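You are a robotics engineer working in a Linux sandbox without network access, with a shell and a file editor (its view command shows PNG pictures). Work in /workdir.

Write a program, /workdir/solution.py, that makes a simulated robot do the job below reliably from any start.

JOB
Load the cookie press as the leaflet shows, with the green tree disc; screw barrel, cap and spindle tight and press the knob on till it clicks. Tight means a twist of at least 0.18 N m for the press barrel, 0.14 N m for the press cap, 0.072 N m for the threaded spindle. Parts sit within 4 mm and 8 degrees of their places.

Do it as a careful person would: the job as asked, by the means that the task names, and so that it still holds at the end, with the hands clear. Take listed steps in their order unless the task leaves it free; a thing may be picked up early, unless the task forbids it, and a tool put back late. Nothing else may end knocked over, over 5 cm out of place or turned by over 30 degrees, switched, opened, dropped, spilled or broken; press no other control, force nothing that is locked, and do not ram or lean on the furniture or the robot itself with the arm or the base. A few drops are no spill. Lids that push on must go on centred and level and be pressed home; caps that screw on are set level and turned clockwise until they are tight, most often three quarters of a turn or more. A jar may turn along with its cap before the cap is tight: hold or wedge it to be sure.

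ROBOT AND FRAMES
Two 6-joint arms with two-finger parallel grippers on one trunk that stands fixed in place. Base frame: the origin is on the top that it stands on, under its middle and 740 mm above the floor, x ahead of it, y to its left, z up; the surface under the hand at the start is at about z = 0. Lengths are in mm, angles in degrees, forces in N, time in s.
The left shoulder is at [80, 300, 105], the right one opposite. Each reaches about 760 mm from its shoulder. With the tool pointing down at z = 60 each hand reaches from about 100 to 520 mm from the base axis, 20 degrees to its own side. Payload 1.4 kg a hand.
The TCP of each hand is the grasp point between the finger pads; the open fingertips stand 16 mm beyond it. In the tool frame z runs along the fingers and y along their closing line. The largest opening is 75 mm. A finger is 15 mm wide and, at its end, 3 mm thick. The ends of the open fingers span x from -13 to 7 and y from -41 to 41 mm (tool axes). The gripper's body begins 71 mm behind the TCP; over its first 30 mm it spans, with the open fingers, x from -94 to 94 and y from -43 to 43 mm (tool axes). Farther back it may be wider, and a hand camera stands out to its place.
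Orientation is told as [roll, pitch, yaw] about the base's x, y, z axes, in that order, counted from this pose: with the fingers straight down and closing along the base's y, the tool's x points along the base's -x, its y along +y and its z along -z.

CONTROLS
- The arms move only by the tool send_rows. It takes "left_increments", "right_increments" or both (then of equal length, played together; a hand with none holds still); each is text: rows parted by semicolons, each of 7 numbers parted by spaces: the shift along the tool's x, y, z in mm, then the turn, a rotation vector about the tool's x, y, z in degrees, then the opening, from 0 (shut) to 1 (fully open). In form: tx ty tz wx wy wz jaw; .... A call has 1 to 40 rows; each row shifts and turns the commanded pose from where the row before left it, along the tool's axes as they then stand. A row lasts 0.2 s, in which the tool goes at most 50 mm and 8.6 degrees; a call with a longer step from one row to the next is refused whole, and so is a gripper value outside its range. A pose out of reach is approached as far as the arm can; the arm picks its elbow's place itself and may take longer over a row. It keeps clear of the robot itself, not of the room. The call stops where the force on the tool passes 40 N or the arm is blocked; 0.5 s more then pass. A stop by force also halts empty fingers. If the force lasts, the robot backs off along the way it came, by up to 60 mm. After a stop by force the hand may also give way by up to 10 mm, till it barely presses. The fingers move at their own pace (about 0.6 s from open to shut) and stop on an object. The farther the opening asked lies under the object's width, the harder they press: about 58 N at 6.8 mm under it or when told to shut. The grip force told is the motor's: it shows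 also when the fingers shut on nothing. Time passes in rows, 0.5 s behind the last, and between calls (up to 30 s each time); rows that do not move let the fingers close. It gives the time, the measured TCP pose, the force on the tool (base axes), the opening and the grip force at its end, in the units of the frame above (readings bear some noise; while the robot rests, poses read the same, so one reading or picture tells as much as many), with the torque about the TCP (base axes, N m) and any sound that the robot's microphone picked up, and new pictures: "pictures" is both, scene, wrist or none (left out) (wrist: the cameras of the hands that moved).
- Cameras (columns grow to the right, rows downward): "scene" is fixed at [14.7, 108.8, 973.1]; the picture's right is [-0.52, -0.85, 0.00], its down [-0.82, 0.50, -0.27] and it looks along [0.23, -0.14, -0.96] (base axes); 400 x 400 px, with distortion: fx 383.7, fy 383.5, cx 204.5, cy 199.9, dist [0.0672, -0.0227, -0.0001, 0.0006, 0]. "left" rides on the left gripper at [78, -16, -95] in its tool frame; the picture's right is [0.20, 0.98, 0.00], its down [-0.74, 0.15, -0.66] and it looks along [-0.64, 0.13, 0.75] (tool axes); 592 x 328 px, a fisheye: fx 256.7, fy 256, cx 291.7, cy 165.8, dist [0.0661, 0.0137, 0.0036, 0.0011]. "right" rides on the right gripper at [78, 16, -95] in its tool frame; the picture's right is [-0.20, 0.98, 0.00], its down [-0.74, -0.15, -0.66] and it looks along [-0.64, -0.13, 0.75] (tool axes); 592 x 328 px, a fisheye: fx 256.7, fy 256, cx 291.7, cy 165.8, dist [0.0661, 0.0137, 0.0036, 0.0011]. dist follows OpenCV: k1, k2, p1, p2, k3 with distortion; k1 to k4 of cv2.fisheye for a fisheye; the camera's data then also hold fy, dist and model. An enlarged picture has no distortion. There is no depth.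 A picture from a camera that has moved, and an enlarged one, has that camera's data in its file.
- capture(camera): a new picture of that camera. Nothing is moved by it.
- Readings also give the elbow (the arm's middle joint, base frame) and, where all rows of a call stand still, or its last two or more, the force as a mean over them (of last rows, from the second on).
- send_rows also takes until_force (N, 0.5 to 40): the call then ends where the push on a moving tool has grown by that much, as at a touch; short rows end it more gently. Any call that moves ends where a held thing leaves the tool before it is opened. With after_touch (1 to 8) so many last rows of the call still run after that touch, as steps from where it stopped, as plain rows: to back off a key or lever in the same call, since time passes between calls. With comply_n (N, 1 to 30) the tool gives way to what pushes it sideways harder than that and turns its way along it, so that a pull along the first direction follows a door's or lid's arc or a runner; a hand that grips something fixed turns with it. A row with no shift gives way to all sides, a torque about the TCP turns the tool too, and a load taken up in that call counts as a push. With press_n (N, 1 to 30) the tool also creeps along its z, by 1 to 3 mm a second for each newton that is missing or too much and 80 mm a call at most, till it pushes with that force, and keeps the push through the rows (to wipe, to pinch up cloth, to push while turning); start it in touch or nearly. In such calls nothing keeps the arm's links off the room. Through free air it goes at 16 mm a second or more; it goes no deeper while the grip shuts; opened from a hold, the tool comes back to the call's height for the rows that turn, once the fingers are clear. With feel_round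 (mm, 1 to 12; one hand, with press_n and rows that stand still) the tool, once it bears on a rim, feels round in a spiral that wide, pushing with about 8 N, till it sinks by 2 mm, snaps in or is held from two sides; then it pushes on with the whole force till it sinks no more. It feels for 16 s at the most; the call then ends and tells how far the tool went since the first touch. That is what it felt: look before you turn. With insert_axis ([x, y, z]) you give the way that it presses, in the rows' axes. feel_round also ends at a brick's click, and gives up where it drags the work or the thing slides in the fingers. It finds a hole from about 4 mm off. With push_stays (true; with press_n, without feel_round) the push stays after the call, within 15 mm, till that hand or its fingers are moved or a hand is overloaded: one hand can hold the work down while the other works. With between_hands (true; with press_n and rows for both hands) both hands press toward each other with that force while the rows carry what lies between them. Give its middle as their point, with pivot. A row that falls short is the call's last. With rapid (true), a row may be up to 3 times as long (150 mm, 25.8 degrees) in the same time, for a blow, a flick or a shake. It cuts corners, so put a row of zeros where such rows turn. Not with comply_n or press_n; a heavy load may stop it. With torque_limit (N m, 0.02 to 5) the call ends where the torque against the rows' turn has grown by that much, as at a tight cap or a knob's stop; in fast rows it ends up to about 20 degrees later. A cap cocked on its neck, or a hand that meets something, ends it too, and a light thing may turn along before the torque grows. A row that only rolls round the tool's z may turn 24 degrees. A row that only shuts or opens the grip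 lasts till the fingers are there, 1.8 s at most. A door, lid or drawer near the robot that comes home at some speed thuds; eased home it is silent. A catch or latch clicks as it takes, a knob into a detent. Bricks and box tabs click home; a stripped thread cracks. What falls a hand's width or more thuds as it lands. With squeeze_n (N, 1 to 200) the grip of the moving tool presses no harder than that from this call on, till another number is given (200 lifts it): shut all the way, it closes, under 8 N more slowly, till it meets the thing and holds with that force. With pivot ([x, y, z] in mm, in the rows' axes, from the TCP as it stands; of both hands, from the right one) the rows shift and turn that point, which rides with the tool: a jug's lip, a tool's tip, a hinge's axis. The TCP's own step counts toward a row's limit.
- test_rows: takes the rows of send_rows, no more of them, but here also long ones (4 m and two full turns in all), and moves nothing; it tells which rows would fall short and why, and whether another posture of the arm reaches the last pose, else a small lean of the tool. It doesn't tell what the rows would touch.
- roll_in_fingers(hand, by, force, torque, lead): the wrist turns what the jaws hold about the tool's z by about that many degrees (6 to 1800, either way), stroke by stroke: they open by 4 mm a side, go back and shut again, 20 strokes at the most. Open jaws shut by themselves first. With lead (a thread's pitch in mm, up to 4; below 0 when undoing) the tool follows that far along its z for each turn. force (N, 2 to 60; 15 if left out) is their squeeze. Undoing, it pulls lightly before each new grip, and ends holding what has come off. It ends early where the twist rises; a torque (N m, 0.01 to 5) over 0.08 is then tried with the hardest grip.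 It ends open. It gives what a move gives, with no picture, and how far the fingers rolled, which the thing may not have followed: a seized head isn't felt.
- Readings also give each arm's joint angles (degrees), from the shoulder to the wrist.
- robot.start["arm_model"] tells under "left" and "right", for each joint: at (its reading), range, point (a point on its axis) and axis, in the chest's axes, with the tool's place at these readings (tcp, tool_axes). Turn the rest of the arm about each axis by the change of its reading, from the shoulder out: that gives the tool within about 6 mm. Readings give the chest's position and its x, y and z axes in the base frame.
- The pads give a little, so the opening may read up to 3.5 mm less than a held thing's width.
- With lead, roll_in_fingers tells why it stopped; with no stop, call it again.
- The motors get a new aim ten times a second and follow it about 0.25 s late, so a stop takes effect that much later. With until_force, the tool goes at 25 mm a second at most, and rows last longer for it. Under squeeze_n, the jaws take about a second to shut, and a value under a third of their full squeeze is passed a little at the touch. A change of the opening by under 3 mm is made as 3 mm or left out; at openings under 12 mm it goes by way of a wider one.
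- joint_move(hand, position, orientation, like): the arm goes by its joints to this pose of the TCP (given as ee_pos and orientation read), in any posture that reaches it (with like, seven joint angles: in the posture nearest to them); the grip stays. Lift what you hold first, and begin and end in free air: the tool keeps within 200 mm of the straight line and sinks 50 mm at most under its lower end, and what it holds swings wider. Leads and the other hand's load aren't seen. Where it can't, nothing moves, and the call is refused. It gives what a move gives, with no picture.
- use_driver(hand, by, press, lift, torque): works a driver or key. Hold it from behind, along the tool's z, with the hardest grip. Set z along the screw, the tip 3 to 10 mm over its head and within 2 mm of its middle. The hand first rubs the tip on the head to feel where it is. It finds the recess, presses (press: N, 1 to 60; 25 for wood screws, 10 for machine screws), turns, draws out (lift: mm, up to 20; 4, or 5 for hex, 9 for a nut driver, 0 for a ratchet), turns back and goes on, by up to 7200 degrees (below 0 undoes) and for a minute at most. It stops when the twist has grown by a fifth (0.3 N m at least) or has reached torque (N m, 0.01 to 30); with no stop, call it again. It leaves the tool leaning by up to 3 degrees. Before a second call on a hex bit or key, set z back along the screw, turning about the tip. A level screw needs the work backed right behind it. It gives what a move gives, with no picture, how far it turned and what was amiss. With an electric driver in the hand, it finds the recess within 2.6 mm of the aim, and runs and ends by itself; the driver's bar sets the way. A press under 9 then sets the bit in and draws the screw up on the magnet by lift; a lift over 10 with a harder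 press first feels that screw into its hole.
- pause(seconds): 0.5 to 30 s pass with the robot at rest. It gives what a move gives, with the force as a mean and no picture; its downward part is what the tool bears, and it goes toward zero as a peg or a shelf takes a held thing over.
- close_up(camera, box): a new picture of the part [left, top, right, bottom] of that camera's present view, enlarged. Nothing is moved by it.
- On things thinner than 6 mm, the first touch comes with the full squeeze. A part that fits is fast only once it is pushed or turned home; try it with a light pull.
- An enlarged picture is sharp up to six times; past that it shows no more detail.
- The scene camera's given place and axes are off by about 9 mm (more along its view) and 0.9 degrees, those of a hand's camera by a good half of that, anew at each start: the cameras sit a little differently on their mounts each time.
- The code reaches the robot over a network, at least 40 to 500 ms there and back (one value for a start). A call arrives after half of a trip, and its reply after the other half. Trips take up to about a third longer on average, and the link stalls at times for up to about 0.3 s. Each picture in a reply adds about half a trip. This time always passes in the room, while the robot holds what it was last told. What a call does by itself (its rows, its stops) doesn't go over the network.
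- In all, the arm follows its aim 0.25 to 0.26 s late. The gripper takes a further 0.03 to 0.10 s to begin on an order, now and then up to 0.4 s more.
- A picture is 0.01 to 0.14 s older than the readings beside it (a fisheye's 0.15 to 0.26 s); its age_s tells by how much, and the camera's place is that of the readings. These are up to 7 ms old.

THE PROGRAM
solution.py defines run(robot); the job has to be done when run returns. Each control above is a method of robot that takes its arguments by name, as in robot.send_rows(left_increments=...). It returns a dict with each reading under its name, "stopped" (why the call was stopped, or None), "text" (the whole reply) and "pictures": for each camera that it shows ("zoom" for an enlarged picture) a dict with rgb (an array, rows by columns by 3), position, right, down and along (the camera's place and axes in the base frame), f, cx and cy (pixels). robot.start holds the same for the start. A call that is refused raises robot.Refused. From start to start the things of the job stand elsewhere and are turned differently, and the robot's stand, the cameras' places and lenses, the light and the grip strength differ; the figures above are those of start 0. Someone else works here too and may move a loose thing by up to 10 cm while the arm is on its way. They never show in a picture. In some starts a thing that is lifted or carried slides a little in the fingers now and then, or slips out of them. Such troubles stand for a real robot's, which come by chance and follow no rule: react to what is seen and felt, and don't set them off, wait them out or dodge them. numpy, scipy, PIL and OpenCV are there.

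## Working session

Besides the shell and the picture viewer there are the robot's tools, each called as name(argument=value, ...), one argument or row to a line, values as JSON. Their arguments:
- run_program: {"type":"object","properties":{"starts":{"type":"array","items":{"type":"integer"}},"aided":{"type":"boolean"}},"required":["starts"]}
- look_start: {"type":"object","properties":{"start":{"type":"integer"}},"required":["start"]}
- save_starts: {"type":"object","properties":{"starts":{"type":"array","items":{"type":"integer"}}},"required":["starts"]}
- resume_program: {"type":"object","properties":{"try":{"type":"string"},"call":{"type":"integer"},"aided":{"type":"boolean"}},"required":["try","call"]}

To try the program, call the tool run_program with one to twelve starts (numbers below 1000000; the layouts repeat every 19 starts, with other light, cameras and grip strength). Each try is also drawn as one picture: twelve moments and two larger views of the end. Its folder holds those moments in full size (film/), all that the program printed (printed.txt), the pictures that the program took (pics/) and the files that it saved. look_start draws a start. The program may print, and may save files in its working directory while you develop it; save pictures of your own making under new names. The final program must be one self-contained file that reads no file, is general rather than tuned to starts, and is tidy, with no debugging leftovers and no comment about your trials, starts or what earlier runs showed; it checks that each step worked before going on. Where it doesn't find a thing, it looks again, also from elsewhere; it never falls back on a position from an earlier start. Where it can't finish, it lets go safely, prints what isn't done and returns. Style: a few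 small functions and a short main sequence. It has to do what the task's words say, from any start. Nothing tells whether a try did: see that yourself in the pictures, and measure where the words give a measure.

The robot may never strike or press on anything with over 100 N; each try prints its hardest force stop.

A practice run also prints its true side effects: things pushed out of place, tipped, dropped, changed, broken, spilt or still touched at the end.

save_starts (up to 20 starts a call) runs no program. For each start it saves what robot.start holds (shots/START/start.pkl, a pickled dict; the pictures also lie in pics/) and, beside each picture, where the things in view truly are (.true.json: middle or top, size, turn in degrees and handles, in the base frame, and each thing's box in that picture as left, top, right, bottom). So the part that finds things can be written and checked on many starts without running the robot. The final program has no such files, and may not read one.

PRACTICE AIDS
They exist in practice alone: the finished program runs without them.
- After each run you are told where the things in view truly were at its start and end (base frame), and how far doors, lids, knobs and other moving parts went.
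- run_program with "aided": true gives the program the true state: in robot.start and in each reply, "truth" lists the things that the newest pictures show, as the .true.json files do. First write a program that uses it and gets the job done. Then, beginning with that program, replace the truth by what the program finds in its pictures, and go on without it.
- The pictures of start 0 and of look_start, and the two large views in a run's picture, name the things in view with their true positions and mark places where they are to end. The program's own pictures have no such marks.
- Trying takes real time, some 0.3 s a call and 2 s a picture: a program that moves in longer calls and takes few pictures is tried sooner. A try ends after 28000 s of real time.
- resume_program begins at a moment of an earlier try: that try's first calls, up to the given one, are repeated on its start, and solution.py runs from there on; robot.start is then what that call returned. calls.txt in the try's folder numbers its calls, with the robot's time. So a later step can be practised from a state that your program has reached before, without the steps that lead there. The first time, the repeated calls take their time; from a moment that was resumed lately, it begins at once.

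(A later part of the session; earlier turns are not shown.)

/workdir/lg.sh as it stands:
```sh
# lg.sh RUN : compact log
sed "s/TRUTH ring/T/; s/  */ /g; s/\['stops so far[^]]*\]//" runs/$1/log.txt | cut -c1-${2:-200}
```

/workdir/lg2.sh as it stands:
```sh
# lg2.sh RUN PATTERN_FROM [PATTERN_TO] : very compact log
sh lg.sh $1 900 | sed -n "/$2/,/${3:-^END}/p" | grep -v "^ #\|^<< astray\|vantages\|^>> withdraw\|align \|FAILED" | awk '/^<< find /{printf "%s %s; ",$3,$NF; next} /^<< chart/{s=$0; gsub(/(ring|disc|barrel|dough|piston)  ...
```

```bash
cd /workdir; sh lg2.sh 051_start89 "DROP cap" | head -64; grep MOVED runs/051_start8[89]/log.txt | grep cross;  sh lg2.sh 051_start89 "DROP disc" "BARREL"| head -30
```

```text
** DROP cap [329. -70. 136.]
!! cap: the cap is not where it should be
>> search 408 cap
cross 0.17; star 0.19; knob 0.17; cap 0.14; spindle 0.18; << chart cross disc [235. 36. 11.] t16 star disc [200. 195. 27.] t2 knob [ 177. -226. 19.] t15 cap [331. -81. 25.] t6 spindle [ 330. -251. 61.] t2
<< stance right score 16.0 pitch 12 aside False
!! cap: the cap is not where it should be
>> search 448 cap
cross 0.18; star 0.19; knob 0.21; cap 0.15; spindle 0.17; << chart cross disc [235. 36. 11.] t16 star disc [200. 195. 27.] t2 knob [ 177. -226. 19.] t15 cap [332. -81. 25.] t2 spindle [ 330. -251. 61.] t2
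<< stance right score 16.0 pitch 12 aside False
 fit f491_155_cap find_near [0.39, 0.4] at [333.1 -80. 13.5] moved [1.6 0.5 1.4] tilt 1.4 by 2.1 | T [341. -79. 13.] t180 y-2
** MOVED cap 498 [341.0, -79.0, 13.0] [340.0, -80.0, 63.0] 180
 fit f499_156_cap measure_load [0.42, 0.41] at [334.1 -79.6 60.3] moved [ 1.6 0.7 -3.7] tilt 2.6 by 1.7 | T [340. -80. 63.] t180 y-2
<< take right w 54.8 | T [340. -80. 63.] t180 y-2
>> put_in 499 cap right
<< watcher left dist 275 slant 66 ease 26 side 7
 fit f503_157_ring find_press [0.39, 0.45] at [250.8 -38.6 8. ] moved [-4.9 1. 4. ] tilt 1.3 by 1.3 | T [262. -39. 11.] t0 y-174
 fit f503_158_cap measure_load [0.5, 0.5] at [253.8 -40.1 145.1] moved [-1.7 -1.3 3.1] tilt 0.9 by 1.0 | T [ -2. -2. 144.] t178 y29
 fit f504_161_cap measure_load [0.44, 0.45] at [253.7 -40.1 145.2] moved [-0.1 -0. 0.1] tilt 0.8 by 0.3 | T [ -2. -2. 144.] t178 y29
<< look (True, True) est [ -2. -1.9 141.8] drift [2. 0.8 0.7] | T [ -2. -2. 144.] t178 y29
 fit f510_165_cap measure_load [0.48, 0.47] at [255.7 -38.4 132.5] moved [ 0.1 -0. -0.1] tilt 0.5 by 0.5 | T [ -1. 0. 131.] t178 y29
<< look (True, True) est [ -0.9 0.6 128.8] drift [ 3.3 -0.7 0.5] | T [ -1. 0. 131.] t178 y29
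 fit f516_169_cap measure_load [0.48, 0.49] at [256.7 -38.3 132.5] moved [-0.2 -0.1 0.2] tilt 0.1 by 0.2 | T [ 1. 0. 131.] t178 y29
<< look (True, True) est [ 0.7 0.4 128.7] drift [ 2.8 -0.5 0.6] | T [ 1. 0. 131.] t178 y29
 fit f522_173_cap measure_load [0.48, 0.49] at [255.2 -39.3 132.5] moved [ 0.2 -0.1 -0.2] tilt 0.3 by 0.2 | T [ -1. -1. 131.] t178 y29
<< look (True, True) est [ -1.1 -0.5 128.4] drift [ 3.3 -0.9 0.5] | T [ -1. -1. 131.] t178 y29
 fit f528_177_cap measure_load [0.48, 0.48] at [256.6 -38.1 133.2] moved [-0.1 -0.1 0.1] tilt 0.2 by 0.3 | T [ 1. 1. 132.] t178 y29
<< look (True, True) est [ 0.5 0.6 129.3] drift [ 2.8 -0.5 0.5] | T [ 1. 1. 132.] t178 y29
 fit f531_181_cap measure_load [0.46, 0.46] at [256.2 -39.5 120.6] moved [0.2 0.1 0. ] tilt 0.7 by 0.5 | T [ -1. 0. 121.] t179 y29
<< look (True, True) est [ 0.6 -1.6 117.3] drift [ 2.9 -0.2 -0.5] | T [ -1. 0. 121.] t179 y29
 fit f534_185_cap measure_load [0.47, 0.47] at [256.7 -36.8 133.7] moved [-0.1 0.1 -0.1] tilt 0.9 by 0.1 | T [ 1. 1. 133.] t179 y29
<< look (True, True) est [ 0.7 1.3 130.6] drift [ 2.7 -0. -0.1] | T [ 1. 1. 133.] t179 y29
 fit f536_189_cap measure_load [0.47, 0.47] at [256.8 -36.7 133.9] moved [ 0. -0. 0.] tilt 1.1 by 0.2 | T [ 1. 2. 133.] t179 y29
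<< look (True, True) est [ 0.9 1.5 130.7] drift [ 2.6 -0.1 -0. ] | T [ 1. 2. 133.] t179 y29
 fit f542_193_cap measure_load [0.48, 0.47] at [256. -38.4 133.1] moved [-0.1 0. 0. ] tilt 0.2 by 0.3 | T [ -1. 1. 132.] t178 y29
<< look (True, True) est [ -0.7 0.8 129.7] drift [ 3.1 -0.9 0.2] | T [ -1. 1. 132.] t178 y29
 fit f548_197_cap measure_load [0.47, 0.47] at [256.1 -39.1 132.3] moved [ 0.1 0. -0. ] tilt 0.2 by 0.2 | T [ 0. 0. 131.] t178 y29
<< look (True, True) est [ -0.3 -0.4 128.6] drift [ 3.5 -1. 0.2] | T [ 0. 0. 131.] t178 y29
 fit f551_201_cap measure_load [0.45, 0.45] at [255.1 -38.8 120.3] moved [0.2 0. 0.1] tilt 0.6 by 0.9 | T [ -1. -1. 121.] t179 y29
<< look (True, True) est [ 0.5 -1.8 116.6] drift [ 2.1 0.3 -1. ] | T [ -1. -1. 121.] t179 y29
 fit f554_205_cap measure_load [0.45, 0.45] at [255.2 -38.2 132.8] moved [0.2 0.1 0.6] tilt 2.7 by 1.7 | T [ -1. 0. 132.] t178 y29
<< look (True, True) est [ -1. 0.2 129.7] drift [ 2.9 -0.5 -0.2] | T [ -1. 0. 132.] t178 y29
 fit f556_209_cap measure_load [0.45, 0.45] at [255.3 -38. 133. ] moved [-0. -0.1 -0. ] tilt 2.7 by 0.1 | T [ -1. 0. 132.] t178 y29
<< look (True, True) est [ -1. 0.4 129.9] drift [ 2.8 -0.4 -0.1] | T [ -1. 0. 132.] t178 y29
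 fit f562_213_cap measure_load [0.45, 0.46] at [255.4 -39.1 132. ] moved [-0. 0. -0.] tilt 0.5 by 0.1 | T [ -2. 0. 131.] t178 y29
<< look (True, True) est [ -1.9 -0.3 128.5] drift [ 4.1 -1.2 -0. ] | T [ -2. 0. 131.] t178 y29
 fit f568_217_cap measure_load [0.46, 0.46] at [257. -39. 133.] moved [-0.1 -0. 0.1] tilt 0.3 by 0.1 | T [ 0. 0. 132.] t178 y30
<< look (True, True) est [ 0.2 -0.5 129.6] drift [ 3.3 -0.7 0.1] | T [ 0. 0. 132.] t178 y30
 fit f571_221_cap measure_load [0.42, 0.42] at [256.2 -39. 119.9] moved [ 0.2 0.1 -0.1] tilt 0.7 by 1.0 | T [ 0. -1. 121.] t179 y29
<< look (True, True) est [ 0.9 -2.2 116.4] drift [ 2.8 0.2 -1.3] | T [ 0. -1. 121.] t179 y29
 fit f574_225_cap measure_load [0.45, 0.46] at [257.1 -38. 132. ] moved [ 0.1 -0. -0.1] tilt 1.1 by 0.2 | T [ 1. 0. 131.] t179 y29
<< look (True, True) est [ 0.5 0.2 129. ] drift [ 3. -0.4 -0.2] | T [ 1. 0. 131.] t179 y29
 fit f576_229_cap measure_load [0.44, 0.44] at [257.2 -37.8 132.4] moved [-0. 0. 0.1] tilt 1.3 by 0.5 | T [ 1. 1. 132.] t179 y29
<< look (True, True) est [ 0.8 0.6 129.2] drift [ 2.8 -0.6 0. ] | T [ 1. 1. 132.] t179 y29
 fit f582_233_cap measure_load [0.45, 0.45] at [257.4 -38.3 133.6] moved [-0.2 0. 0.1] tilt 0.3 by 0.2 | T [ 0. 1. 132.] t178 y29
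<< look (True, True) est [ 0.1 0.4 130.2] drift [ 3.3 -0.7 0.5] | T [ 0. 1. 132.] t178 y29
 fit f585_237_cap measure_load [0.43, 0.42] at [255.6 -38.3 120. ] moved [0.1 0.2 0.1] tilt 0.4 by 1.5 | T [ -1. -1. 121.] t179 y30
<< look (True, True) est [ -1.4 -0.4 118.5] drift [ 3.9 -0.8 -2.4] | T [ -1. -1. 121.] t179 y30
 fit f588_241_cap measure_load [0.43, 0.43] at [256.4 -37.6 132. ] moved [ 0.1 -0. -0.1] tilt 1.6 by 0.3 | T [ -1. 0. 131.] t178 y30
<< look (True, True) est [ -0.5 0.1 129. ] drift [ 2.9 0.1 -0.3] | T [ -1. 0. 131.] t178 y30
!! cap: the cap doesn't go in
>> put_in 592 cap right
<< watcher left dist 275 slant 66 ease 26 side 0
 fit f595_243_ring find_press [0.44, 0.45] at [251.8 -38.2 7. ] moved [-4.9 -0.5 2.5] tilt 1.0 by 1.0 | T [263. -38. 11.] t0 y-175
 fit f595_244_cap measure_load [0.45, 0.45] at [257.9 -37.7 138.2] moved [ 2.6 2. -4.1] tilt 3.6 by 3.4 | T [ -1. -2. 141.] t178 y24
runs/051_start88/log.txt:** MOVED cross disc 101 [186.0, 121.0, 23.0] [143.0, 164.0, 7.0] 15
runs/051_start89/log.txt:** MOVED cross disc 45 [226.0, 74.0, 23.0] [242.0, 36.0, 9.0] 16
** DROP disc [242. 55. 73.]
** MOVED cross disc 45 [226.0, 74.0, 23.0] [242.0, 36.0, 9.0] 16
!! disc: the disc is not where it should be
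>> search 49 disc
disc 0.18; cross 0.18; star 0.19; knob 0.17; cap 0.23; dough 0.30; barrel 0.28; piston 0.23; spindle 0.17; << chart disc [278. 18. 3.] t11 cross disc [235. 36. 11.] t16 star disc [200. 195. 27.] t2 knob [ 177. -226. 19.] t15 cap [ 345. -105. 21.] t2 dough [301. 195. 49.] t1 barrel [337. 112. 32.] t90 piston [ 384. -221. 16.] t18 spindle [ 330. -251. 61.] t2
<< stance right score 6.7 pitch 12 aside False
 fit f087_003_disc find_near [0.47, 0.48] at [276. 21.1 2.5] moved [-1.7 3. 1. ] tilt 1.7 by 8.9 | T [283. 20. 1.] t0 y-108
<< stance right score 6.4 pitch 12 aside False
 fit f089_004_disc find_near [0.43, 0.44] at [275.7 20.7 3.7] moved [-0.2 -0.3 1.2] tilt 0.9 by 0.8 | T [283. 20. 1.] t0 y-108
!! disc: the disc is not where it should be
>> search 95 disc
disc 0.17; cross 0.19; star 0.18; knob 0.20; cap 0.25; dough 0.34; barrel 0.30; piston 0.23; spindle 0.17; << chart disc [282. 11. 3.] t3 cross disc [235. 36. 11.] t16 star disc [200. 195. 27.] t2 knob [ 177. -226. 19.] t15 cap [ 345. -105. 21.] t2 dough [301. 195. 49.] t1 barrel [337. 112. 32.] t90 piston [ 384. -221. 16.] t18 spindle [ 330. -251. 61.] t2
<< stance right score 6.3 pitch 12 aside False
 fit f138_005_disc find_near [0.5, 0.51] at [281.4 12.3 2.6] moved [-0.4 1.5 1. ] tilt 0.8 by 2.2 | T [289. 11. 1.] t0 y-108
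** MOVED disc 144 [290.0, 11.0, 1.0] [291.0, 12.0, 50.0] 1
 fit f145_006_disc measure_load [0.59, 0.6] at [283.9 12.2 52.1] moved [ 1. -0.8 -0.1] tilt 0.7 by 0.6 | T [291. 12. 50.] t1 y-107
<< take right w 45.6 | T [291. 12. 50.] t1 y-107
>> put_in 145 disc right
** MOVED disc 146 [291.0, 12.0, 50.0] [263.0, -30.0, 42.0] 1
<< watcher left dist 265 slant 68 ease 26 side 10
 fit f148_007_ring find_press [0.52, 0.52] at [254.6 -32.2 3.5] moved [-1.6 -4.1 2.4] tilt 0.5 by 0.5 | T [262. -33. 11.] t0 y-119
 fit f148_008_disc measure_load [0.63, 0.63] at [256. -30.4 44.3] moved [ 0. -0. 0.] tilt 0.4 by 0.2 | T [ 1. 2. 42.] t1 y-113
 fit f149_011_disc measure_load [0.54, 0.55] at [256. -30.4 44.3] moved [0. 0. 0.] tilt 0.4 by 0.1 | T [ 1. 2. 42.] t1 y-113
<< look (True, True) est [ 1.3 2. 40.7] drift [-0.7 3.3 1.8] | T [ 1. 2. 42.] t1 y-113
 fit f155_015_disc measure_load [0.55, 0.55] at [254.6 -32.3 31.2] moved [-0.1 0. -0. ] tilt 0.1 by 0.0 | T [ 1. 0. 30.] t1 y-113
<< look (True, True) est [ 1.2 -0.5 28.1] drift [-2.4 4.2 1.5] | T [ 1. 0. 30.] t1 y-113
 fit f161_019_disc measure_load [0.53, 0.53] at [254.4 -32.4 29.1] moved [ 0.1 -0. -0.1] tilt 0.1 by 0.1 | T [ 0. 0. 28.] t1 y-112
<< look (True, True) est [ 0.2 -0.5 26. ] drift [-1.3 3.3 1. ] | T [ 0. 0. 28.] t1 y-112
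 fit f166_021_ring find_press [0.45, 0.43] at [253. -33.3 3.2] moved [-1.1 -1.4 1.7] tilt 0.5 by 0.5 | T [262. -33. 11.] t0 y-119
<< colour_shows True
```

```bash
cd /workdir/runs; ls 051_start88/f64[25]*.jpg; python ../mont.py ../tmp/m.png 1 0.9 051_start88/f642_207*.jpg 051_start88/f645_211*.jpg; cat ../src/e_fit.py
```

```text
051_start88/f642_204_ring.jpg
051_start88/f642_205_ring.jpg
051_start88/f642_206_spindle.jpg
051_start88/f642_207_ring.jpg
051_start88/f645_208_ring.jpg
051_start88/f645_209_ring.jpg
051_start88/f645_210_spindle.jpg
051_start88/f645_211_ring.jpg
# ---------------------------------------------------------------- fitting parts to pictures

BINS = 81       # offsets at which an edge is looked for
# The match of each part where an enlarged picture shows it plainly, and the shares of that which tell
# that it is there at all, and where it is when it is known to be there.
PLAIN = {"ring": 0.35, "disc": 0.48, "barrel": 0.38, "dough": 0.49, "piston": 0.5, "cap": 0.58, "spindle": 0.38,
         "knob": 0.5}
SURELY, FAINTLY = 0.74, 0.54


def evidence(part, view, others, reach):
    """For each edge point that the view shows: how the picture changes across it, within reach mm.

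    Returns the edge strengths by offset, the points, and the directions of the offsets.
    """
    points, directions = part.edges(view.eye, 2.0)
    seen = view.clear(view.project(points))
    for body in dict.fromkeys([part, *others]):
        if seen.any():
            seen[seen] = ~body.hides(points[seen], view.eye)
    points, directions = points[seen], directions[seen]
    dent = part.frame[:3, :3] @ part.dent
    points = points - np.outer((points - part.at(0)) @ dent, unit(dent))
    pixels, normals = view.project(points), unit(np.cross(directions, view.eye - points))
    if not len(points):
        return np.zeros((0, BINS)), points, normals
    square = unit(view.project(points + directions) - pixels) @ [[0, 1], [-1, 0]]
    scale = np.sum((view.project(points + normals) - pixels) * square, -1)
    spots = pixels[:, None] + (square * scale[:, None])[:, None] * np.linspace(-reach, reach, BINS)[:, None]
    blur = max(np.median(np.abs(scale)) * reach / 16, 0.6 * view.grain)
    gx, gy = (cv2.remap(slope, spots.astype(np.float32), None, cv2.INTER_LINEAR) for slope in view.slopes(blur))
    crossing = norm(gx * square[:, None, :1] + gy * square[:, None, 1:])
    running = norm(gy * square[:, None, :1] - gx * square[:, None, 1:])
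    strength = np.maximum(crossing - 1.5 * running, 0) * view.clear(spots)
    return np.sqrt(strength / (strength + 0.15)), points, normals


def gather(parts, views, others, anchors, reach):
    """The evidence on parts in views. With anchors, the last view moves with the parts and is judged by these."""
    others, still = [*parts, *others], views[:-1] if anchors else views
    found = [evidence(part, view, others, reach) for part in parts for view in still]
    for anchor in anchors:
        strength, points, normals = evidence(anchor, views[-1], others, reach)
        found.append((strength, points, -normals))
    return map(np.concatenate, zip(*found))


def match(parts, views, others, reach, anchors=()):
    """How well the parts' edges meet those in the views, against what lies within reach mm of them."""
    strength, _, _ = gather(parts, views, others, anchors, reach)
    middle = strength[:, BINS // 2 - 6:BINS // 2 + 7]
    return np.sum(middle.max(1) - np.median(strength, 1)) / (len(strength) + 25 * len(views))


def fit(parts, views, shift, tilt, pivot, others=(), anchors=(), rounds=(1, 0.5, 0.25, 0.12)):
    """Moves parts, as one body, to where their edges best meet those in the views.

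    They may lie off by about shift along and tilt about the pivot's axes.
    """
    spread, random = np.r_[shift * np.ones(3), tilt * np.ones(3)] + 1e-3, np.random.default_rng(0)
    size = max(norm(part.middle - pivot[:3, 3]) + max(part.height / 2, part.radius) for part in parts or anchors)
    gone = np.zeros(6)
    for share in rounds:
        scatter = spread * share
        reach = max(2.5 * scatter[:3].max() + np.radians(scatter[3:].max()) * size, 1.5)
        strength, points, normals = gather(parts, views, others, anchors, reach)
        if len(strength) < 20:
            return
        table = np.pad(strength - np.percentile(strength, 30, axis=1, keepdims=True), ((0, 0), (1, 1)))
        levers = np.radians(np.cross(points - pivot[:3, 3], normals))
        slopes = np.c_[normals @ pivot[:3, :3], levers @ pivot[:3, :3]] * (BINS - 1) / 2 / reach
        step, cover = np.zeros(6), np.diag(scatter ** 2)
        for _ in range(8):
            steps = random.multivariate_normal(step, cover, 400, method="eigh")
            bins = np.clip(steps @ slopes.T + (BINS + 2) / 2, 0, BINS + 1).astype(int)
            merit = table[np.arange(len(table)), bins].mean(1)
            best = steps[np.argsort(merit - 0.002 * np.sum(((gone + steps) / spread) ** 2, -1))[-30:]]
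            step, cover = best.mean(0), np.cov(best.T) + 0.05 * cover
        gone += step
        motion = pivot @ pose(step[:3], turn(step[3:])) @ np.linalg.inv(pivot)
        pivot = motion @ pivot
        for body in parts + views[-1:] * bool(anchors):
            body.frame = motion @ body.frame


def sight(parts, views, shift, tilt, pivot, others, least=FAINTLY, anchors=()):
    """Fits parts to enlarged pictures, first close by and then farther off. False if these don't show them."""
    bodies = parts + views[-1:] * bool(anchors)
    start = [body.frame for body in bodies]
    best, carried = (least * PLAIN[(parts or anchors)[0].name], start), np.linalg.inv(start[0]) @ pivot
    for scale in (1, 3):
        if scale > 1:
            fit(parts, views, scale * np.array(shift), scale * np.array(tilt), pivot, others, anchors, (1, 0.6, 0.35))
        fit(parts, views, shift, tilt, bodies[0].frame @ carried, others, anchors)
        gone = np.linalg.solve(pivot, bodies[0].frame @ carried)[:3, 3]
        merit = match(parts, views, others, 3, anchors) - 0.01 * norm(gone / shift) - 0.005 * (scale - 1)
        best = max(best, (merit, [body.frame for body in bodies]), key=lambda option: option[0])
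        for body, frame in zip(bodies, start):
            body.frame = frame
    for body, frame in zip(bodies, best[1]):
        body.frame = frame
    return best[1] is not start
```

View /workdir/tmp/m.png

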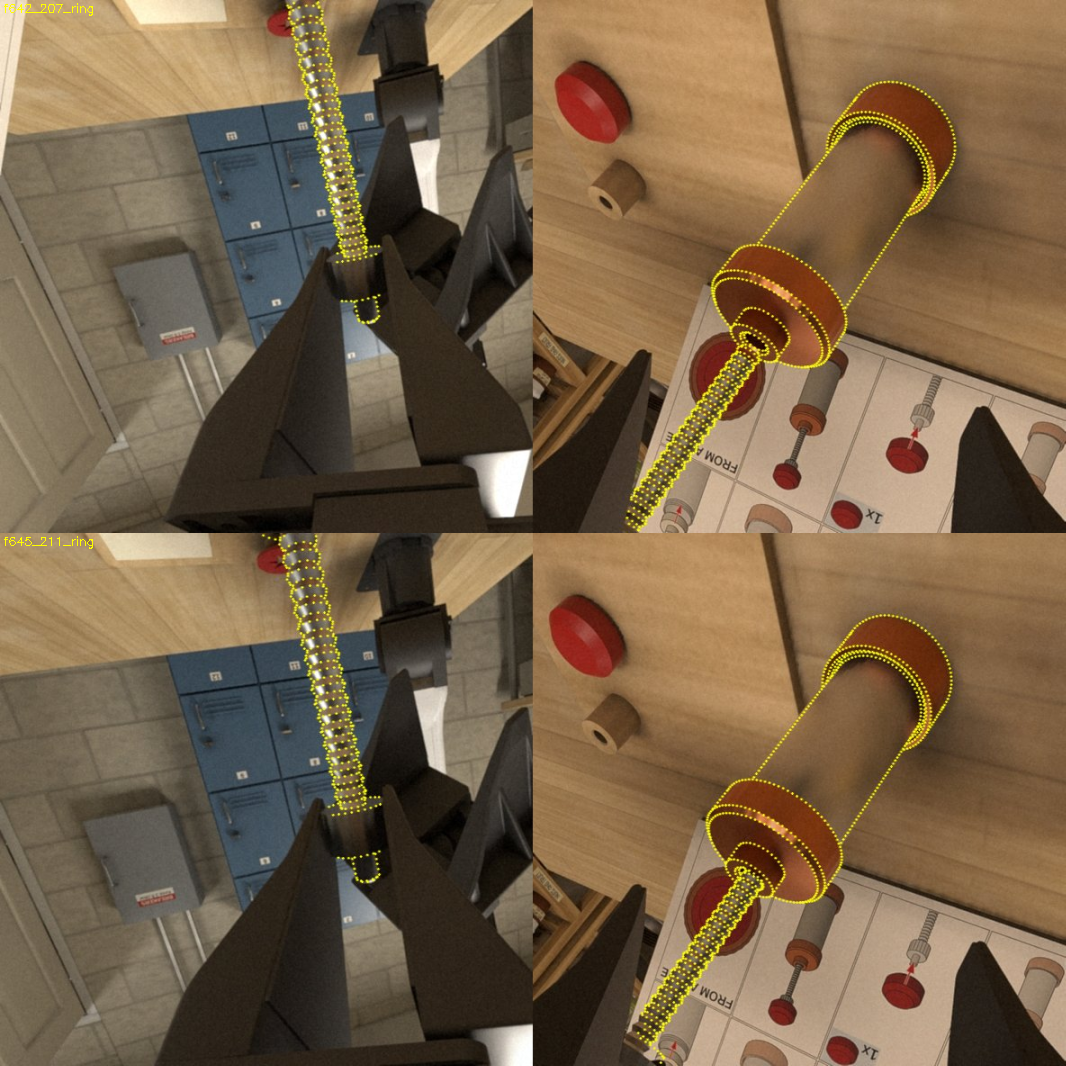

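```bash
cd /workdir; ls; wc -l src/*.py core.py; cat build.sh
```

```text
__pycache__
ba.py
build.sh
cal
core.py
dev.py
dry.py
dry2.py
e1.py
e2.py
ed.py
errfit.py
errfit2.py
fake.py
harness.py
kin.py
lg.sh
lg2.sh
mont.py
off.py
pics
ref
runs
shots
solution.py
src
start0
t_abs.py
t_ax.py
t_bar.py
t_bar2.py
t_bar3.py
t_bar4.py
t_base.py
t_body.py
t_body2.py
t_cal.py
t_calib.py
t_chart.py
t_cmp.py
t_col.py
t_dbg.py
t_desc.py
t_design.py
t_dir.py
t_dith.py
t_err.py
t_find.py
t_find2.py
t_hand.py
t_ins.py
t_lay.py
t_lead.py
t_lk.py
t_look.py
t_match.py
t_meet.py
t_park.py
t_plain.py
t_plan.py
t_plan2.py
t_plan3.py
t_prof.py
t_ref.py
t_resurvey.py
t_rim.py
t_rim2.py
t_rim3.py
t_rz.py
t_seen.py
t_self.py
t_show.py
t_sp.py
t_span.py
t_st.py
t_stiff.py
t_sv.py
t_tip.py
t_tips.py
t_v2.py
t_v3.py
t_view.py
tmp
variants.py
variants2.py
vis.py
wrap_dev.py
   149 src/a_geom.py
   221 src/a_parts.py
    85 src/b_cam.py
    93 src/c_calib.py
   232 src/d_arm.py
   104 src/e_fit.py
   187 src/f_find.py
    90 src/m_survey.py
   146 src/n_look.py
   353 src/p_hands.py
   106 src/q_screw.py
    67 src/z_main.py
  1833 core.py
  3666 total
cat /workdir/src/*.py > /workdir/core.py
```

```bash
cd /workdir; cat src/a_parts.py src/d_arm.py
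```

```text
# ---------------------------------------------------------------- parts

# Half sections as (radius, height) corners, counterclockwise.
SECTIONS = {
    "ring": [(20.4, 0), (27.6, 0), (27.6, 22), (25.3, 22), (24, 20.8), (24, 10), (18.7, 10)],
    "disc": [(0, 0), (23.4, 0), (23.4, 2.4), (0, 2.4)],
    "barrel": [(21, 0), (22.6, 0), (23.4, 1.5), (22.6, 9), (22.6, 96), (23.4, 103.5), (22.6, 105), (21.8, 105),
               (21, 104.2)],
    "dough": [(0, 0), (17.3, 0), (19.3, 2), (19.3, 77), (17.3, 79), (0, 79)],
    "piston": [(0, 0), (18.9, 0), (20.35, 1.5), (20.35, 13), (9.5, 13), (9.5, 23), (6.7, 23), (5.7, 22),
               (5.7, 8), (0, 8)],
    "cap": [(24, 0), (27.7, 0), (27.7, 14), (25.6, 16), (11, 17), (11, 26), (6.6, 26), (5.4, 24.9),
            (5.4, 12), (24, 12)],
    "spindle": [(0, 0), *((4 + k % 2, 2 * k) for k in range(41)), (4, 82), (10.9, 82), (10.9, 96), (4, 96), (4, 107),
                (2.8, 108), (0, 108)],
    "knob": [(0, 0), (19, 0), (22, 3), (22, 15), (16, 21), (0, 21)],
}


# The heights of each part's foot in the finished press and where it rests when it is put in, the
# height of the rim that it has to pass, the gap over that rim at which it is lined up, how far aside
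# and above it may seem to be once it is past the rim, and how far off the vertical it is best seen.
Place = namedtuple("Place", "seat rest rim hover aside above slant")
PLACES = {
    "disc": Place(10, 10, 22, 6, 4, 3, 20),
    "barrel": Place(12.4, 17.4, 22, 5, 3, 1.8, 50),
    "dough": Place(12.4, 12.4, 117, 6, 8, 7, 20),
    "piston": Place(91.4, 91.4, 117, 7, 6, 6, 25),
    "cap": Place(106, 110.5, 117, 12, 3, 3, 50),
    "spindle": Place(112, 128, 132, 4, 2.4, 2.2, 55),
    "knob": Place(207.5, 209.5, 220, 6, 2.5, 4, 55),
}
INNER = ("disc", "dough", "piston")


class Part:
    """A turned body. Its frame stands at the middle of its foot, with z along its axis."""
    GRAIN, BORDER = 0.25, 4

    def __init__(self, name, section=None, frame=None):
        self.name, self.frame = name, frame
        self.level = 0.0            # the height of its foot in the press
        self.confirmed = False      # whether it was missed, and then surveyed in the same place
        self.twists = []            # what the wrist has read while screwing it
        self.turned = 0.0           # how far it has been screwed
        self.dent = np.zeros(3)     # along which of its directions a grip squashes it, and by what share
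        self.section = np.array(SECTIONS[name.split()[-1]] if section is None else section, float)
        self.radius, self.height = self.section.max(0)
        self.limit = np.array([self.radius, self.height + self.BORDER]) + self.BORDER
        solid = np.zeros((self.limit / self.GRAIN).astype(int)[::-1] + 2, np.uint8)
        cv2.fillPoly(solid, [np.rint((self.section + [0, self.BORDER]) / self.GRAIN).astype(np.int32)], 1)
        self.field = (ndimage.distance_transform_edt(1 - solid) - ndimage.distance_transform_edt(solid)) * self.GRAIN

    @property
    def axis(self):
        return self.frame[:3, 2]

    def at(self, height):
        return self.frame[:3, 3] + height * self.axis

    @property
    def middle(self):
        return self.at(self.height / 2)

    @property
    def spine(self):
        return self.at(self.height * np.linspace(0.1, 0.9, 9)[:, None])

    @property
    def centre(self):
        return self.frame @ pose(self.height / 2 * UP)

    @property
    def end_for_end(self):
        return pose(self.height * UP, turn(180 * X))

    def reverse(self):
        self.frame = self.frame @ self.end_for_end

    def circle(self, radius, height):
        """Points round the axis, for one radius or many."""
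        return carry(self.frame, np.multiply.outer(radius, turn(YAWS[:, None] * UP) @ X) + height * UP)

    def gap(self, points):
        """How far points lie outside of the body."""
        offset = points - self.frame[:3, 3]
        height = offset @ self.axis
        radius = np.sqrt(np.abs(np.einsum("...i,...i", offset, offset) - height ** 2))
        r, h = np.minimum(radius, self.limit[0]), np.clip(height + self.BORDER, 0, self.limit[1])
        near = self.field[(h / self.GRAIN + 0.5).astype(int), (r / self.GRAIN + 0.5).astype(int)]
        return near + np.hypot(radius - r, height + self.BORDER - h)

    def girth(self, height):
        radii = np.arange(0, 40, self.GRAIN)
        return 2 * np.max(radii * (self.gap(carry(self.frame, np.outer(radii, X) + height * UP)) <= 0))

    def edges(self, eye, spacing):
        """Points on the creases and on the outline as seen from the eye, with the edges' directions."""
        eye = carry(np.linalg.inv(self.frame), eye)
        points, directions = [], []
        for (r, h), (r2, h2) in zip(self.section, np.roll(self.section, -1, 0)):
            around = np.linspace(0, 2 * np.pi, int(2 * np.pi * r / spacing), endpoint=False)
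            out = np.c_[np.cos(around), np.sin(around), 0 * around]
            points.append(r * out + h * UP)
            directions.append(np.cross(UP, out))
            if h == h2 or r + r2 == 0:
                continue
            grazing = (r + (eye[2] - h) * (r2 - r) / (h2 - h)) / norm(eye[:2])
            share = np.linspace(0, 1, int(abs(h2 - h) / spacing) + 2)[1:-1, None]
            for side in (-1, 1) if abs(grazing) < 1 else ():
                around = np.arctan2(eye[1], eye[0]) + side * np.arccos(grazing)
                out = np.array([np.cos(around), np.sin(around), 0])
                along = (r2 - r) * out + (h2 - h) * UP
                points.append(r * out + h * UP + share * along)
                directions.append(unit(along) + 0 * share)
        return carry(self.frame, np.concatenate(points)), np.concatenate(directions) @ self.frame[:3, :3].T

    def hides(self, points, eye):
        """Which points the body hides from the eye."""
        toward, walked = unit(eye - points), np.full(len(points), 0.5)
        hidden = np.zeros(len(points), bool)
        for _ in range(40):
            gap = self.gap(points + walked[:, None] * toward)
            hidden |= gap < -0.4
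            walked = np.minimum(walked + np.maximum(0.6 * gap, 0.2 + 0.15 * walked.clip(0, 8)), norm(eye - points))
        return hidden


def standing(point, axis=UP):
    """A frame at a point, with z along an axis."""
    return pose(point, np.column_stack([*across(axis), axis]))


def outline(parts):
    return np.concatenate([part.edges(part.middle + [300, 200, 100], 6)[0] for part in parts])


# ---------------------------------------------------------------- the hand

# A finger's cuts: the tool's z, from x, to x, and the thickness.
FINGER = np.array([(15.5, 0, 7, 3), (0, -13, 7, 6), (-25, -33, 7, 13), (-45, -56, 6, 21), (-59, -84, 5, 26),
                   (-71, -86, 4, 26)])


def finger_corners(width):
    """The corners of both fingers' cuts at an opening, in the tool's frame."""
    return np.array([[[(x, side * (width / 2 + y), z) for x in (back, front) for y in (0, thick)]
                      for z, back, front, thick in FINGER] for side in (-1, 1)])


def hand_balls(width, side):
    """Balls that cover the hand, as x, y, z and radius in the tool's frame."""
    balls = []
    for z in (14, 9, 3, -4, -12, -22, -33, -45, -57, -66):
        back, front, thick = (np.interp(-z, -FINGER[:, 0], FINGER[:, k]) for k in (1, 2, 3))
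        radius = thick / 2
        for x in np.linspace(back + radius, front - radius, int((front - back) / (thick + 4)) + 2):
            balls += [(x, sign * (width / 2 + radius), z, radius) for sign in (-1, 1)]
    balls += [(x, y, -87, 17) for x in (-79, -55, -31, -7) for y in (-36, -12, 12, 36)]
    balls += [(-44, 0, z, 36) for z in (-115, -145)]
    return np.array(balls + [(22, -5 * side, -122, 14), (54, -10 * side, -115, 14), (86, -16 * side, -106, 20)])


# ---------------------------------------------------------------- the table

BOARD, POST, TALLEST = 8, 22, 120       # the heights of the boards, the discs' posts and the loose parts
BOARD_SPAN = 205                        # how far a board may reach from a stand on it


def pillar(name, foot, radius, height):
    return Part(name, [(0, 0), (radius, 0), (radius, height), (0, height)], pose(foot))


class Table:
    """What stands where."""

    def __init__(self):
        self.parts, self.press, self.leaflet = {}, [], None      # press: the parts put together so far
        self.floor = TALLEST        # what the hands stay above
        self.top = 0.0              # the table's height under the press, as surveyed
        self.failures = 0           # how often the present step has gone wrong
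        self.berth = 18             # the room that an arm leaves to the rest of the robot
        self.stands = [pillar("post", -999 * UP, 12, POST), pillar("holder", -999 * UP, 14, 36)]
        self.fixtures = [pillar("pole", (0, 0, 0), 25, 500), pillar("pole's foot", (0, 0, 0), 55, 25),
                         pillar("arm's base", (65, 300, 0), 42, 137), pillar("arm's base", (65, -300, 0), 42, 137)]

    def seat(self, height):
        return pose(self.press[0].at(0) + np.multiply.outer(height, UP))

    def stack(self, point, height):
        """Stands the press upright, with this height of its axis at a point."""
        for part in self.press:
            part.frame = pose(point + (part.level - height) * UP)

    def shell(self, but):
        """The parts of the press that show from outside, without one."""
        return [part for part in self.press if part.name not in INNER and part is not but]

    def add(self, part, level):
        part.level, part.frame = level, self.seat(level)
        self.press.append(part)

    def around(self, part):
        return [thing for thing in self.things([part]) if norm(thing.middle - part.middle) < 150]

    def things(self, but=()):
        return [thing for thing in (*self.parts.values(), *self.stands, *self.fixtures) if thing not in but]

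    def gap(self, points, but=()):
        """How far points keep from the things on the table."""
        gap = np.full(points.shape[:-1], 70.0)
        if self.leaflet is not None:
            frame, half = self.leaflet
            beyond = np.abs((points - frame[:3, 3]) @ frame[:3, :3]) - half
            gap = np.minimum(gap, norm(np.maximum(beyond, 0)) + np.minimum(beyond.max(-1), 0))
        for thing in self.things(but):
            near = norm(points - thing.middle) < np.hypot(thing.radius, thing.height / 2) + 70
            gap[near] = np.minimum(gap[near], thing.gap(points[near]) - self.berth * (thing.name == "arm's base"))
        return gap


# ---------------------------------------------------------------- arms

STIFFNESS = np.array([350, 350, 350, 10, 10, 10])           # of the joints, N m a radian
FRICTION = np.array([0.07, 0.23, 0.19, 0.4, 0.48, 0.52])    # how far a moving joint trails its motor
WOBBLE = np.outer(np.repeat([*np.geomspace(2, 0.5, 12) * (-1) ** np.arange(12), 0], 2), FRICTION)
OPEN, LIMB = 75, 45         # the widest opening, and the radius of an arm


class Arm:
    """One arm. Its poses are true ones: the joint offsets are taken off on the way to the motors."""

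    def __init__(self, robot, name, table):
        self.robot, self.name, self.table, self.side = robot, name, table, 1 if name == "left" else -1
        self.links = Linkage(robot.start["arm_model"][name], np.array(robot.start["chest position"]))
        self.offsets, self.lead = np.zeros((2, 6))
        self.opening, self.parked, self.clicked = OPEN, False, False
        self.load = self.hold = None        # the held part and its frame in the tool's
        self.grasp = self.source = None     # the grip's width on it, and its frame where it was taken
        self.fumbles = 0                    # how often putting it in has gone wrong
        self.other = self.shun = None       # the other arm, and balls round where it is or will be
        self.read(robot.start)
        self.order, self.goal, self.lens = self.reading, self.q, robot.start["pictures"][name]
        self.mount = self.told_mount = np.linalg.inv(self.reading) @ camera_pose(self.lens)

    def read(self, reply):
        def value(key):
            return np.array(reply[f"{self.name}_{key}"])
        axes = Rotation.from_euler("xyz", value("orientation"), degrees=True).as_matrix() @ HANGING
        self.reply, self.width, self.moment = reply, float(value("grip_width")), value("moment")
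        self.force = value("mean force" if f"{self.name}_mean force" in reply else "force")
        self.note(pose(value("ee_pos"), axes))

    def note(self, reading):
        self.reading, self.q = reading, self.links.inverse(reading)[0]
        self.tool = self.links.forward(self.q + self.offsets)[0]
        if self.load:
            self.load.frame = self.tool @ self.hold

    @property
    def aim(self):
        """Where the tool is meant to be."""
        return self.links.forward(self.goal + self.offsets)[0]

    @property
    def span(self):
        """The opening that the fingers need room for."""
        return max(self.width, self.opening)

    def joints(self, goals):
        """The motor angles for true poses, and their room to the joints' ends."""
        q, room = self.links.inverse(goals)
        q = q - self.offsets
        ends = np.minimum(q - self.links.limits[:, 0], self.links.limits[:, 1] - q).min(-1)
        doubt = 4 * np.abs(np.tan(np.radians(q[..., 4] - 90)))      # a wrist turned far aside reads less truly
        return q, np.where(room > -90, ends - np.minimum(doubt, 20), room)

    def rows(self, postures):
        """The rows that lead through motor angles."""
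        for order in self.links.forward(np.clip(postures, *(self.links.limits + [1, -1]).T))[0]:
            pieces = 2
            while pieces > 1:
                step = np.linalg.inv(self.order) @ order
                shift, twist = step[:3, 3], turn_of(step[:3, :3])
                pieces = int(max(norm(shift) / 45, norm(twist) / 8)) + 1
                self.order = self.order @ pose(shift / pieces, turn(twist / pieces))
                values = (*shift / pieces, *twist / pieces, self.opening / OPEN)
                yield " ".join(f"{value:.3f}" for value in values)

    def send(self, postures, **options):
        """Sends motor angles as rows, and sees to it that the arm got there with its load."""
        rows = list(self.rows(postures))
        for first in range(0, len(rows), 40):
            self.read(self.robot.send_rows(**{f"{self.name}_increments": ";".join(rows[first:first + 40])}, **options))
            self.clicked |= "snap" in self.reply["text"] or "click" in self.reply["text"]
            self.table.berth += 8 * ("would meet the" in self.reply["text"])
            fault = self.reply["stopped"] or ("out of reach" if "out of reach" in self.reply["text"] else None)
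            if fault:
                self.order, self.goal, self.lead = self.reading, self.q, np.zeros(6)
            if self.load and (self.width < max(self.grasp - 8, 4) or "left the tool" in str(fault)):
                self.slip(fault)
            if fault:
                raise Trouble(f"the {self.name} arm was stopped ({fault})")

    def slip(self, stopped):
        """Notes that the load has left the fingers, unless they have caught it by its thin top."""
        part = self.load
        if stopped or self.width < 4 or abs(self.width - part.girth(part.height - 4)) > 3:
            self.load = None
            raise Missing(part.name)
        self.hold, self.grasp = self.hold @ pose(-12 * UP), self.width
        self.note(self.reading)

    def move(self, postures=(), rest=0, push=0.0, **options):
        """Follows postures, leading each joint by what friction and a downward push take from it."""
        postures = list(postures) or [self.goal]
        postures = np.array(postures + postures[-1:] * rest)
        tool, points, axes = self.links.forward(postures + self.offsets)
        torques = np.cross(axes, tool[:, None, :3, 3] - points) @ -UP * np.reshape(push, (-1, 1)) / 1000
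        orders = postures + np.degrees(torques / STIFFNESS)
        for order, posture in zip(orders, postures):
            self.lead = np.where(np.abs(posture - self.goal) > 0.03, FRICTION * np.sign(posture - self.goal), self.lead)
            order += self.lead
            self.goal = posture
        self.send(orders, **options)

    def settle(self, tolerance, tries=2):
        """Closes in on the goal. A dying wobble leaves each joint in the middle of its friction's play."""
        for _ in range(tries):
            miss = self.goal - self.q
            if norm(self.aim[:3, 3] - self.tool[:3, 3]) < tolerance and np.abs(miss).max() < 0.6 * tolerance:
                return
            sag = miss - np.clip(miss, -np.abs(self.lead), np.abs(self.lead))
            self.order = self.links.forward(self.links.inverse(self.order)[0] - 0.7 * sag)[0]
            self.lead = np.zeros(6)
            self.send(self.goal + WOBBLE)

    def paced(self, path, pace):
        """Postures along path(0..1), no farther apart than pace mm and 6 degrees."""
        tools = self.links.forward(path(np.linspace(0, 1, 13)[:, None]))[0]
        steps = np.linalg.inv(tools[:-1]) @ tools[1:]
        rows = 12 * max(norm(steps[:, :3, 3]).max() / pace, norm(turn_of(steps[:, :3, :3])).max() / 6)
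        return path(np.linspace(0, 1, int(rows) + 2)[1:, None])

    def line(self, goal, pace):
        """Postures to a pose, straight in space."""
        start = self.aim
        shift, twist = goal[:3, 3] - start[:3, 3], turn_of(goal[:3, :3] @ start[:3, :3].T)
        return self.paced(
            lambda t: self.joints(pose(start[:3, 3] + t * shift, turn(t * twist) @ start[:3, :3]))[0], pace)

    def gap(self, points, but=()):
        """How far points keep from the things on the table and from the other arm."""
        gap, middles = self.table.gap(points, [self.load, *but]), self.shun[:, :3]
        near = np.all((points > middles.min(0) - 130) & (points < middles.max(0) + 130), -1)
        gap[near] = np.minimum(gap[near], (cdist(points[near], middles) - self.shun[:, 3]).min(-1))
        return gap

    def limbs(self, q, first=2):
        """The joints from the elbow or another one on, and points between them."""
        joints = self.links.forward(q + self.offsets)[1][..., first:, :]
        inner, outer = joints[..., :-1, :], joints[..., 1:, :]
        return np.concatenate([joints, (2 * inner + outer) / 3, (inner + 2 * outer) / 3], -2)

    def outreach(self, q):
        """How far the wrist keeps ahead of the shoulder's upright axis, over which the arm would flip."""
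        _, joints, axes = self.links.forward(q)
        return np.sum((joints[..., 5, :] - joints[..., 0, :]) * np.cross(axes[..., 1, :], UP), -1) - 55

    def bulk(self, q, sink=0):
        """Balls round the arm in a posture, but for its fingers' ends, with room for it to sink."""
        balls, tool = hand_balls(self.span, self.side), self.links.forward(q + self.offsets)[0]
        balls = np.r_[np.c_[carry(tool, balls[:, :3]), balls[:, 3]][balls[:, 3] > 9],
                      np.pad(self.limbs(q, 1), ((0, 0), (0, 1)), constant_values=LIMB)]
        downs = np.linspace(0, sink, int(sink / 30 + 1.9))
        return np.concatenate([balls + [0, 0, -down, self.table.berth] for down in downs])

    def clearance(self, q, width, but=(), ground=None):
        """How far the hand, its load and the forearm keep from everything.

        With a ground under them, the fingers' ends and the load count as needing less room.
        """
        balls = hand_balls(width, self.side)
        if self.load:
            along = np.linspace(0, self.load.height, 6)[:, None, None] * UP
            rim = turn(np.arange(0, 360, 45)[:, None] * UP) @ X * self.load.radius
            balls = np.r_[balls, np.pad(carry(self.hold, (along + rim).reshape(-1, 3)), ((0, 0), (0, 1)))]
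        middles = carry(self.links.forward(q + self.offsets)[0], balls[:, :3])
        ends = (balls[:, 2] > -30) & (ground is not None)
        floor = np.where(ends, (ground or 0) - 4, self.table.floor)
        gaps = np.minimum(self.gap(middles, but), middles[..., 2] - floor) - balls[:, 3]
        return np.min([np.where(ends, 2 * gaps + 3, gaps).min(-1), self.gap(self.limbs(q)).min(-1) - LIMB,
                       self.outreach(q)], 0)

    def ease(self, tools, width, but=(), ground=None):
        """How well the arm can stand at each pose: the least of its room in the joints and to things."""
        q, room = self.joints(tools)
        return np.minimum(room, self.clearance(q, width, but, ground)) + 0.03 * np.minimum(room, 60)

    def route(self, goal):
        """Postures that lead to a pose round everything on the table."""
        end, room = self.joints(goal)
        if room < -2:
            raise Trouble(f"the {self.name} arm can't reach there")
        ends = np.array([self.goal, end])
        share = np.linspace(0, 1, 14)[:, None]
        at_ends = self.clearance(ends, self.span)[:, None] - 2
        spread = np.linspace(0, 1, 1500)[:, None] * [25, 25, 25, 30, 25, 25]
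        vias = ends.mean(0) + spread * np.random.default_rng(0).normal(size=spread.shape)
        vias = vias[np.all((vias > self.links.limits[:, 0] + 3) & (vias < self.links.limits[:, 1] - 3), -1)]
        for margin, batch in itertools.product((18, 8), np.array_split(vias, [1, *range(10, len(vias), 40)])):
            legs = ends[:, None] + share * (batch[:, None, None] - ends[:, None])
            need = np.minimum(margin, at_ends + (2 * margin - 6) * share.T)
            free = np.all(self.clearance(legs, self.span) > need, axis=(1, 2))
            if free.any():
                stops = [ends[0], batch[free.argmax()], ends[1]]
                return np.concatenate([self.paced(lambda t: a + t * (b - a), 30) for a, b in zip(stops, stops[1:])])
        raise Trouble(f"the {self.name} arm finds no free way")

    def travel(self, goal):
        self.parked = False
        self.move(self.route(goal), rest=2)
        self.settle(3)

    def glide(self, goal, pace=8):
        self.move(self.line(goal, pace), rest=2)

    def retreat(self):
        """Backs out along the fingers till they have room to open."""
        ways = np.arange(30, 90, 10)
        tools = pose(-np.outer(ways, self.aim[:3, 2])) @ self.aim
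        self.glide(tools[np.argmax(np.minimum(self.ease(tools, OPEN), 16) - ways / 20)])
        self.opening = OPEN

    def jaws(self, opening, rest=2, **options):
        self.opening = min(opening, OPEN)
        self.move(rest=rest, **options)

    def view(self, picture):
        self.note(camera_pose(picture) @ np.linalg.inv(self.told_mount))
        return View(self, picture)

    def zoom(self, points, margin=12):
        """An enlarged picture of the part of the view that holds these points."""
        pixels = View(self, self.lens).project(points)
        middle, half = (pixels.max(0) + pixels.min(0)) / 2, np.ptp(pixels, axis=0).max() / 2 + margin
        size = np.array(self.lens["rgb"].shape[1::-1])
        half = min(max(half, 45), size.min() / 2)
        middle = np.clip(middle, half, size - half)
        box = [int(v) for v in (*(middle - half), *(middle + half))]
        return self.view(self.robot.close_up(camera=self.name, box=box)["pictures"]["zoom"])
```

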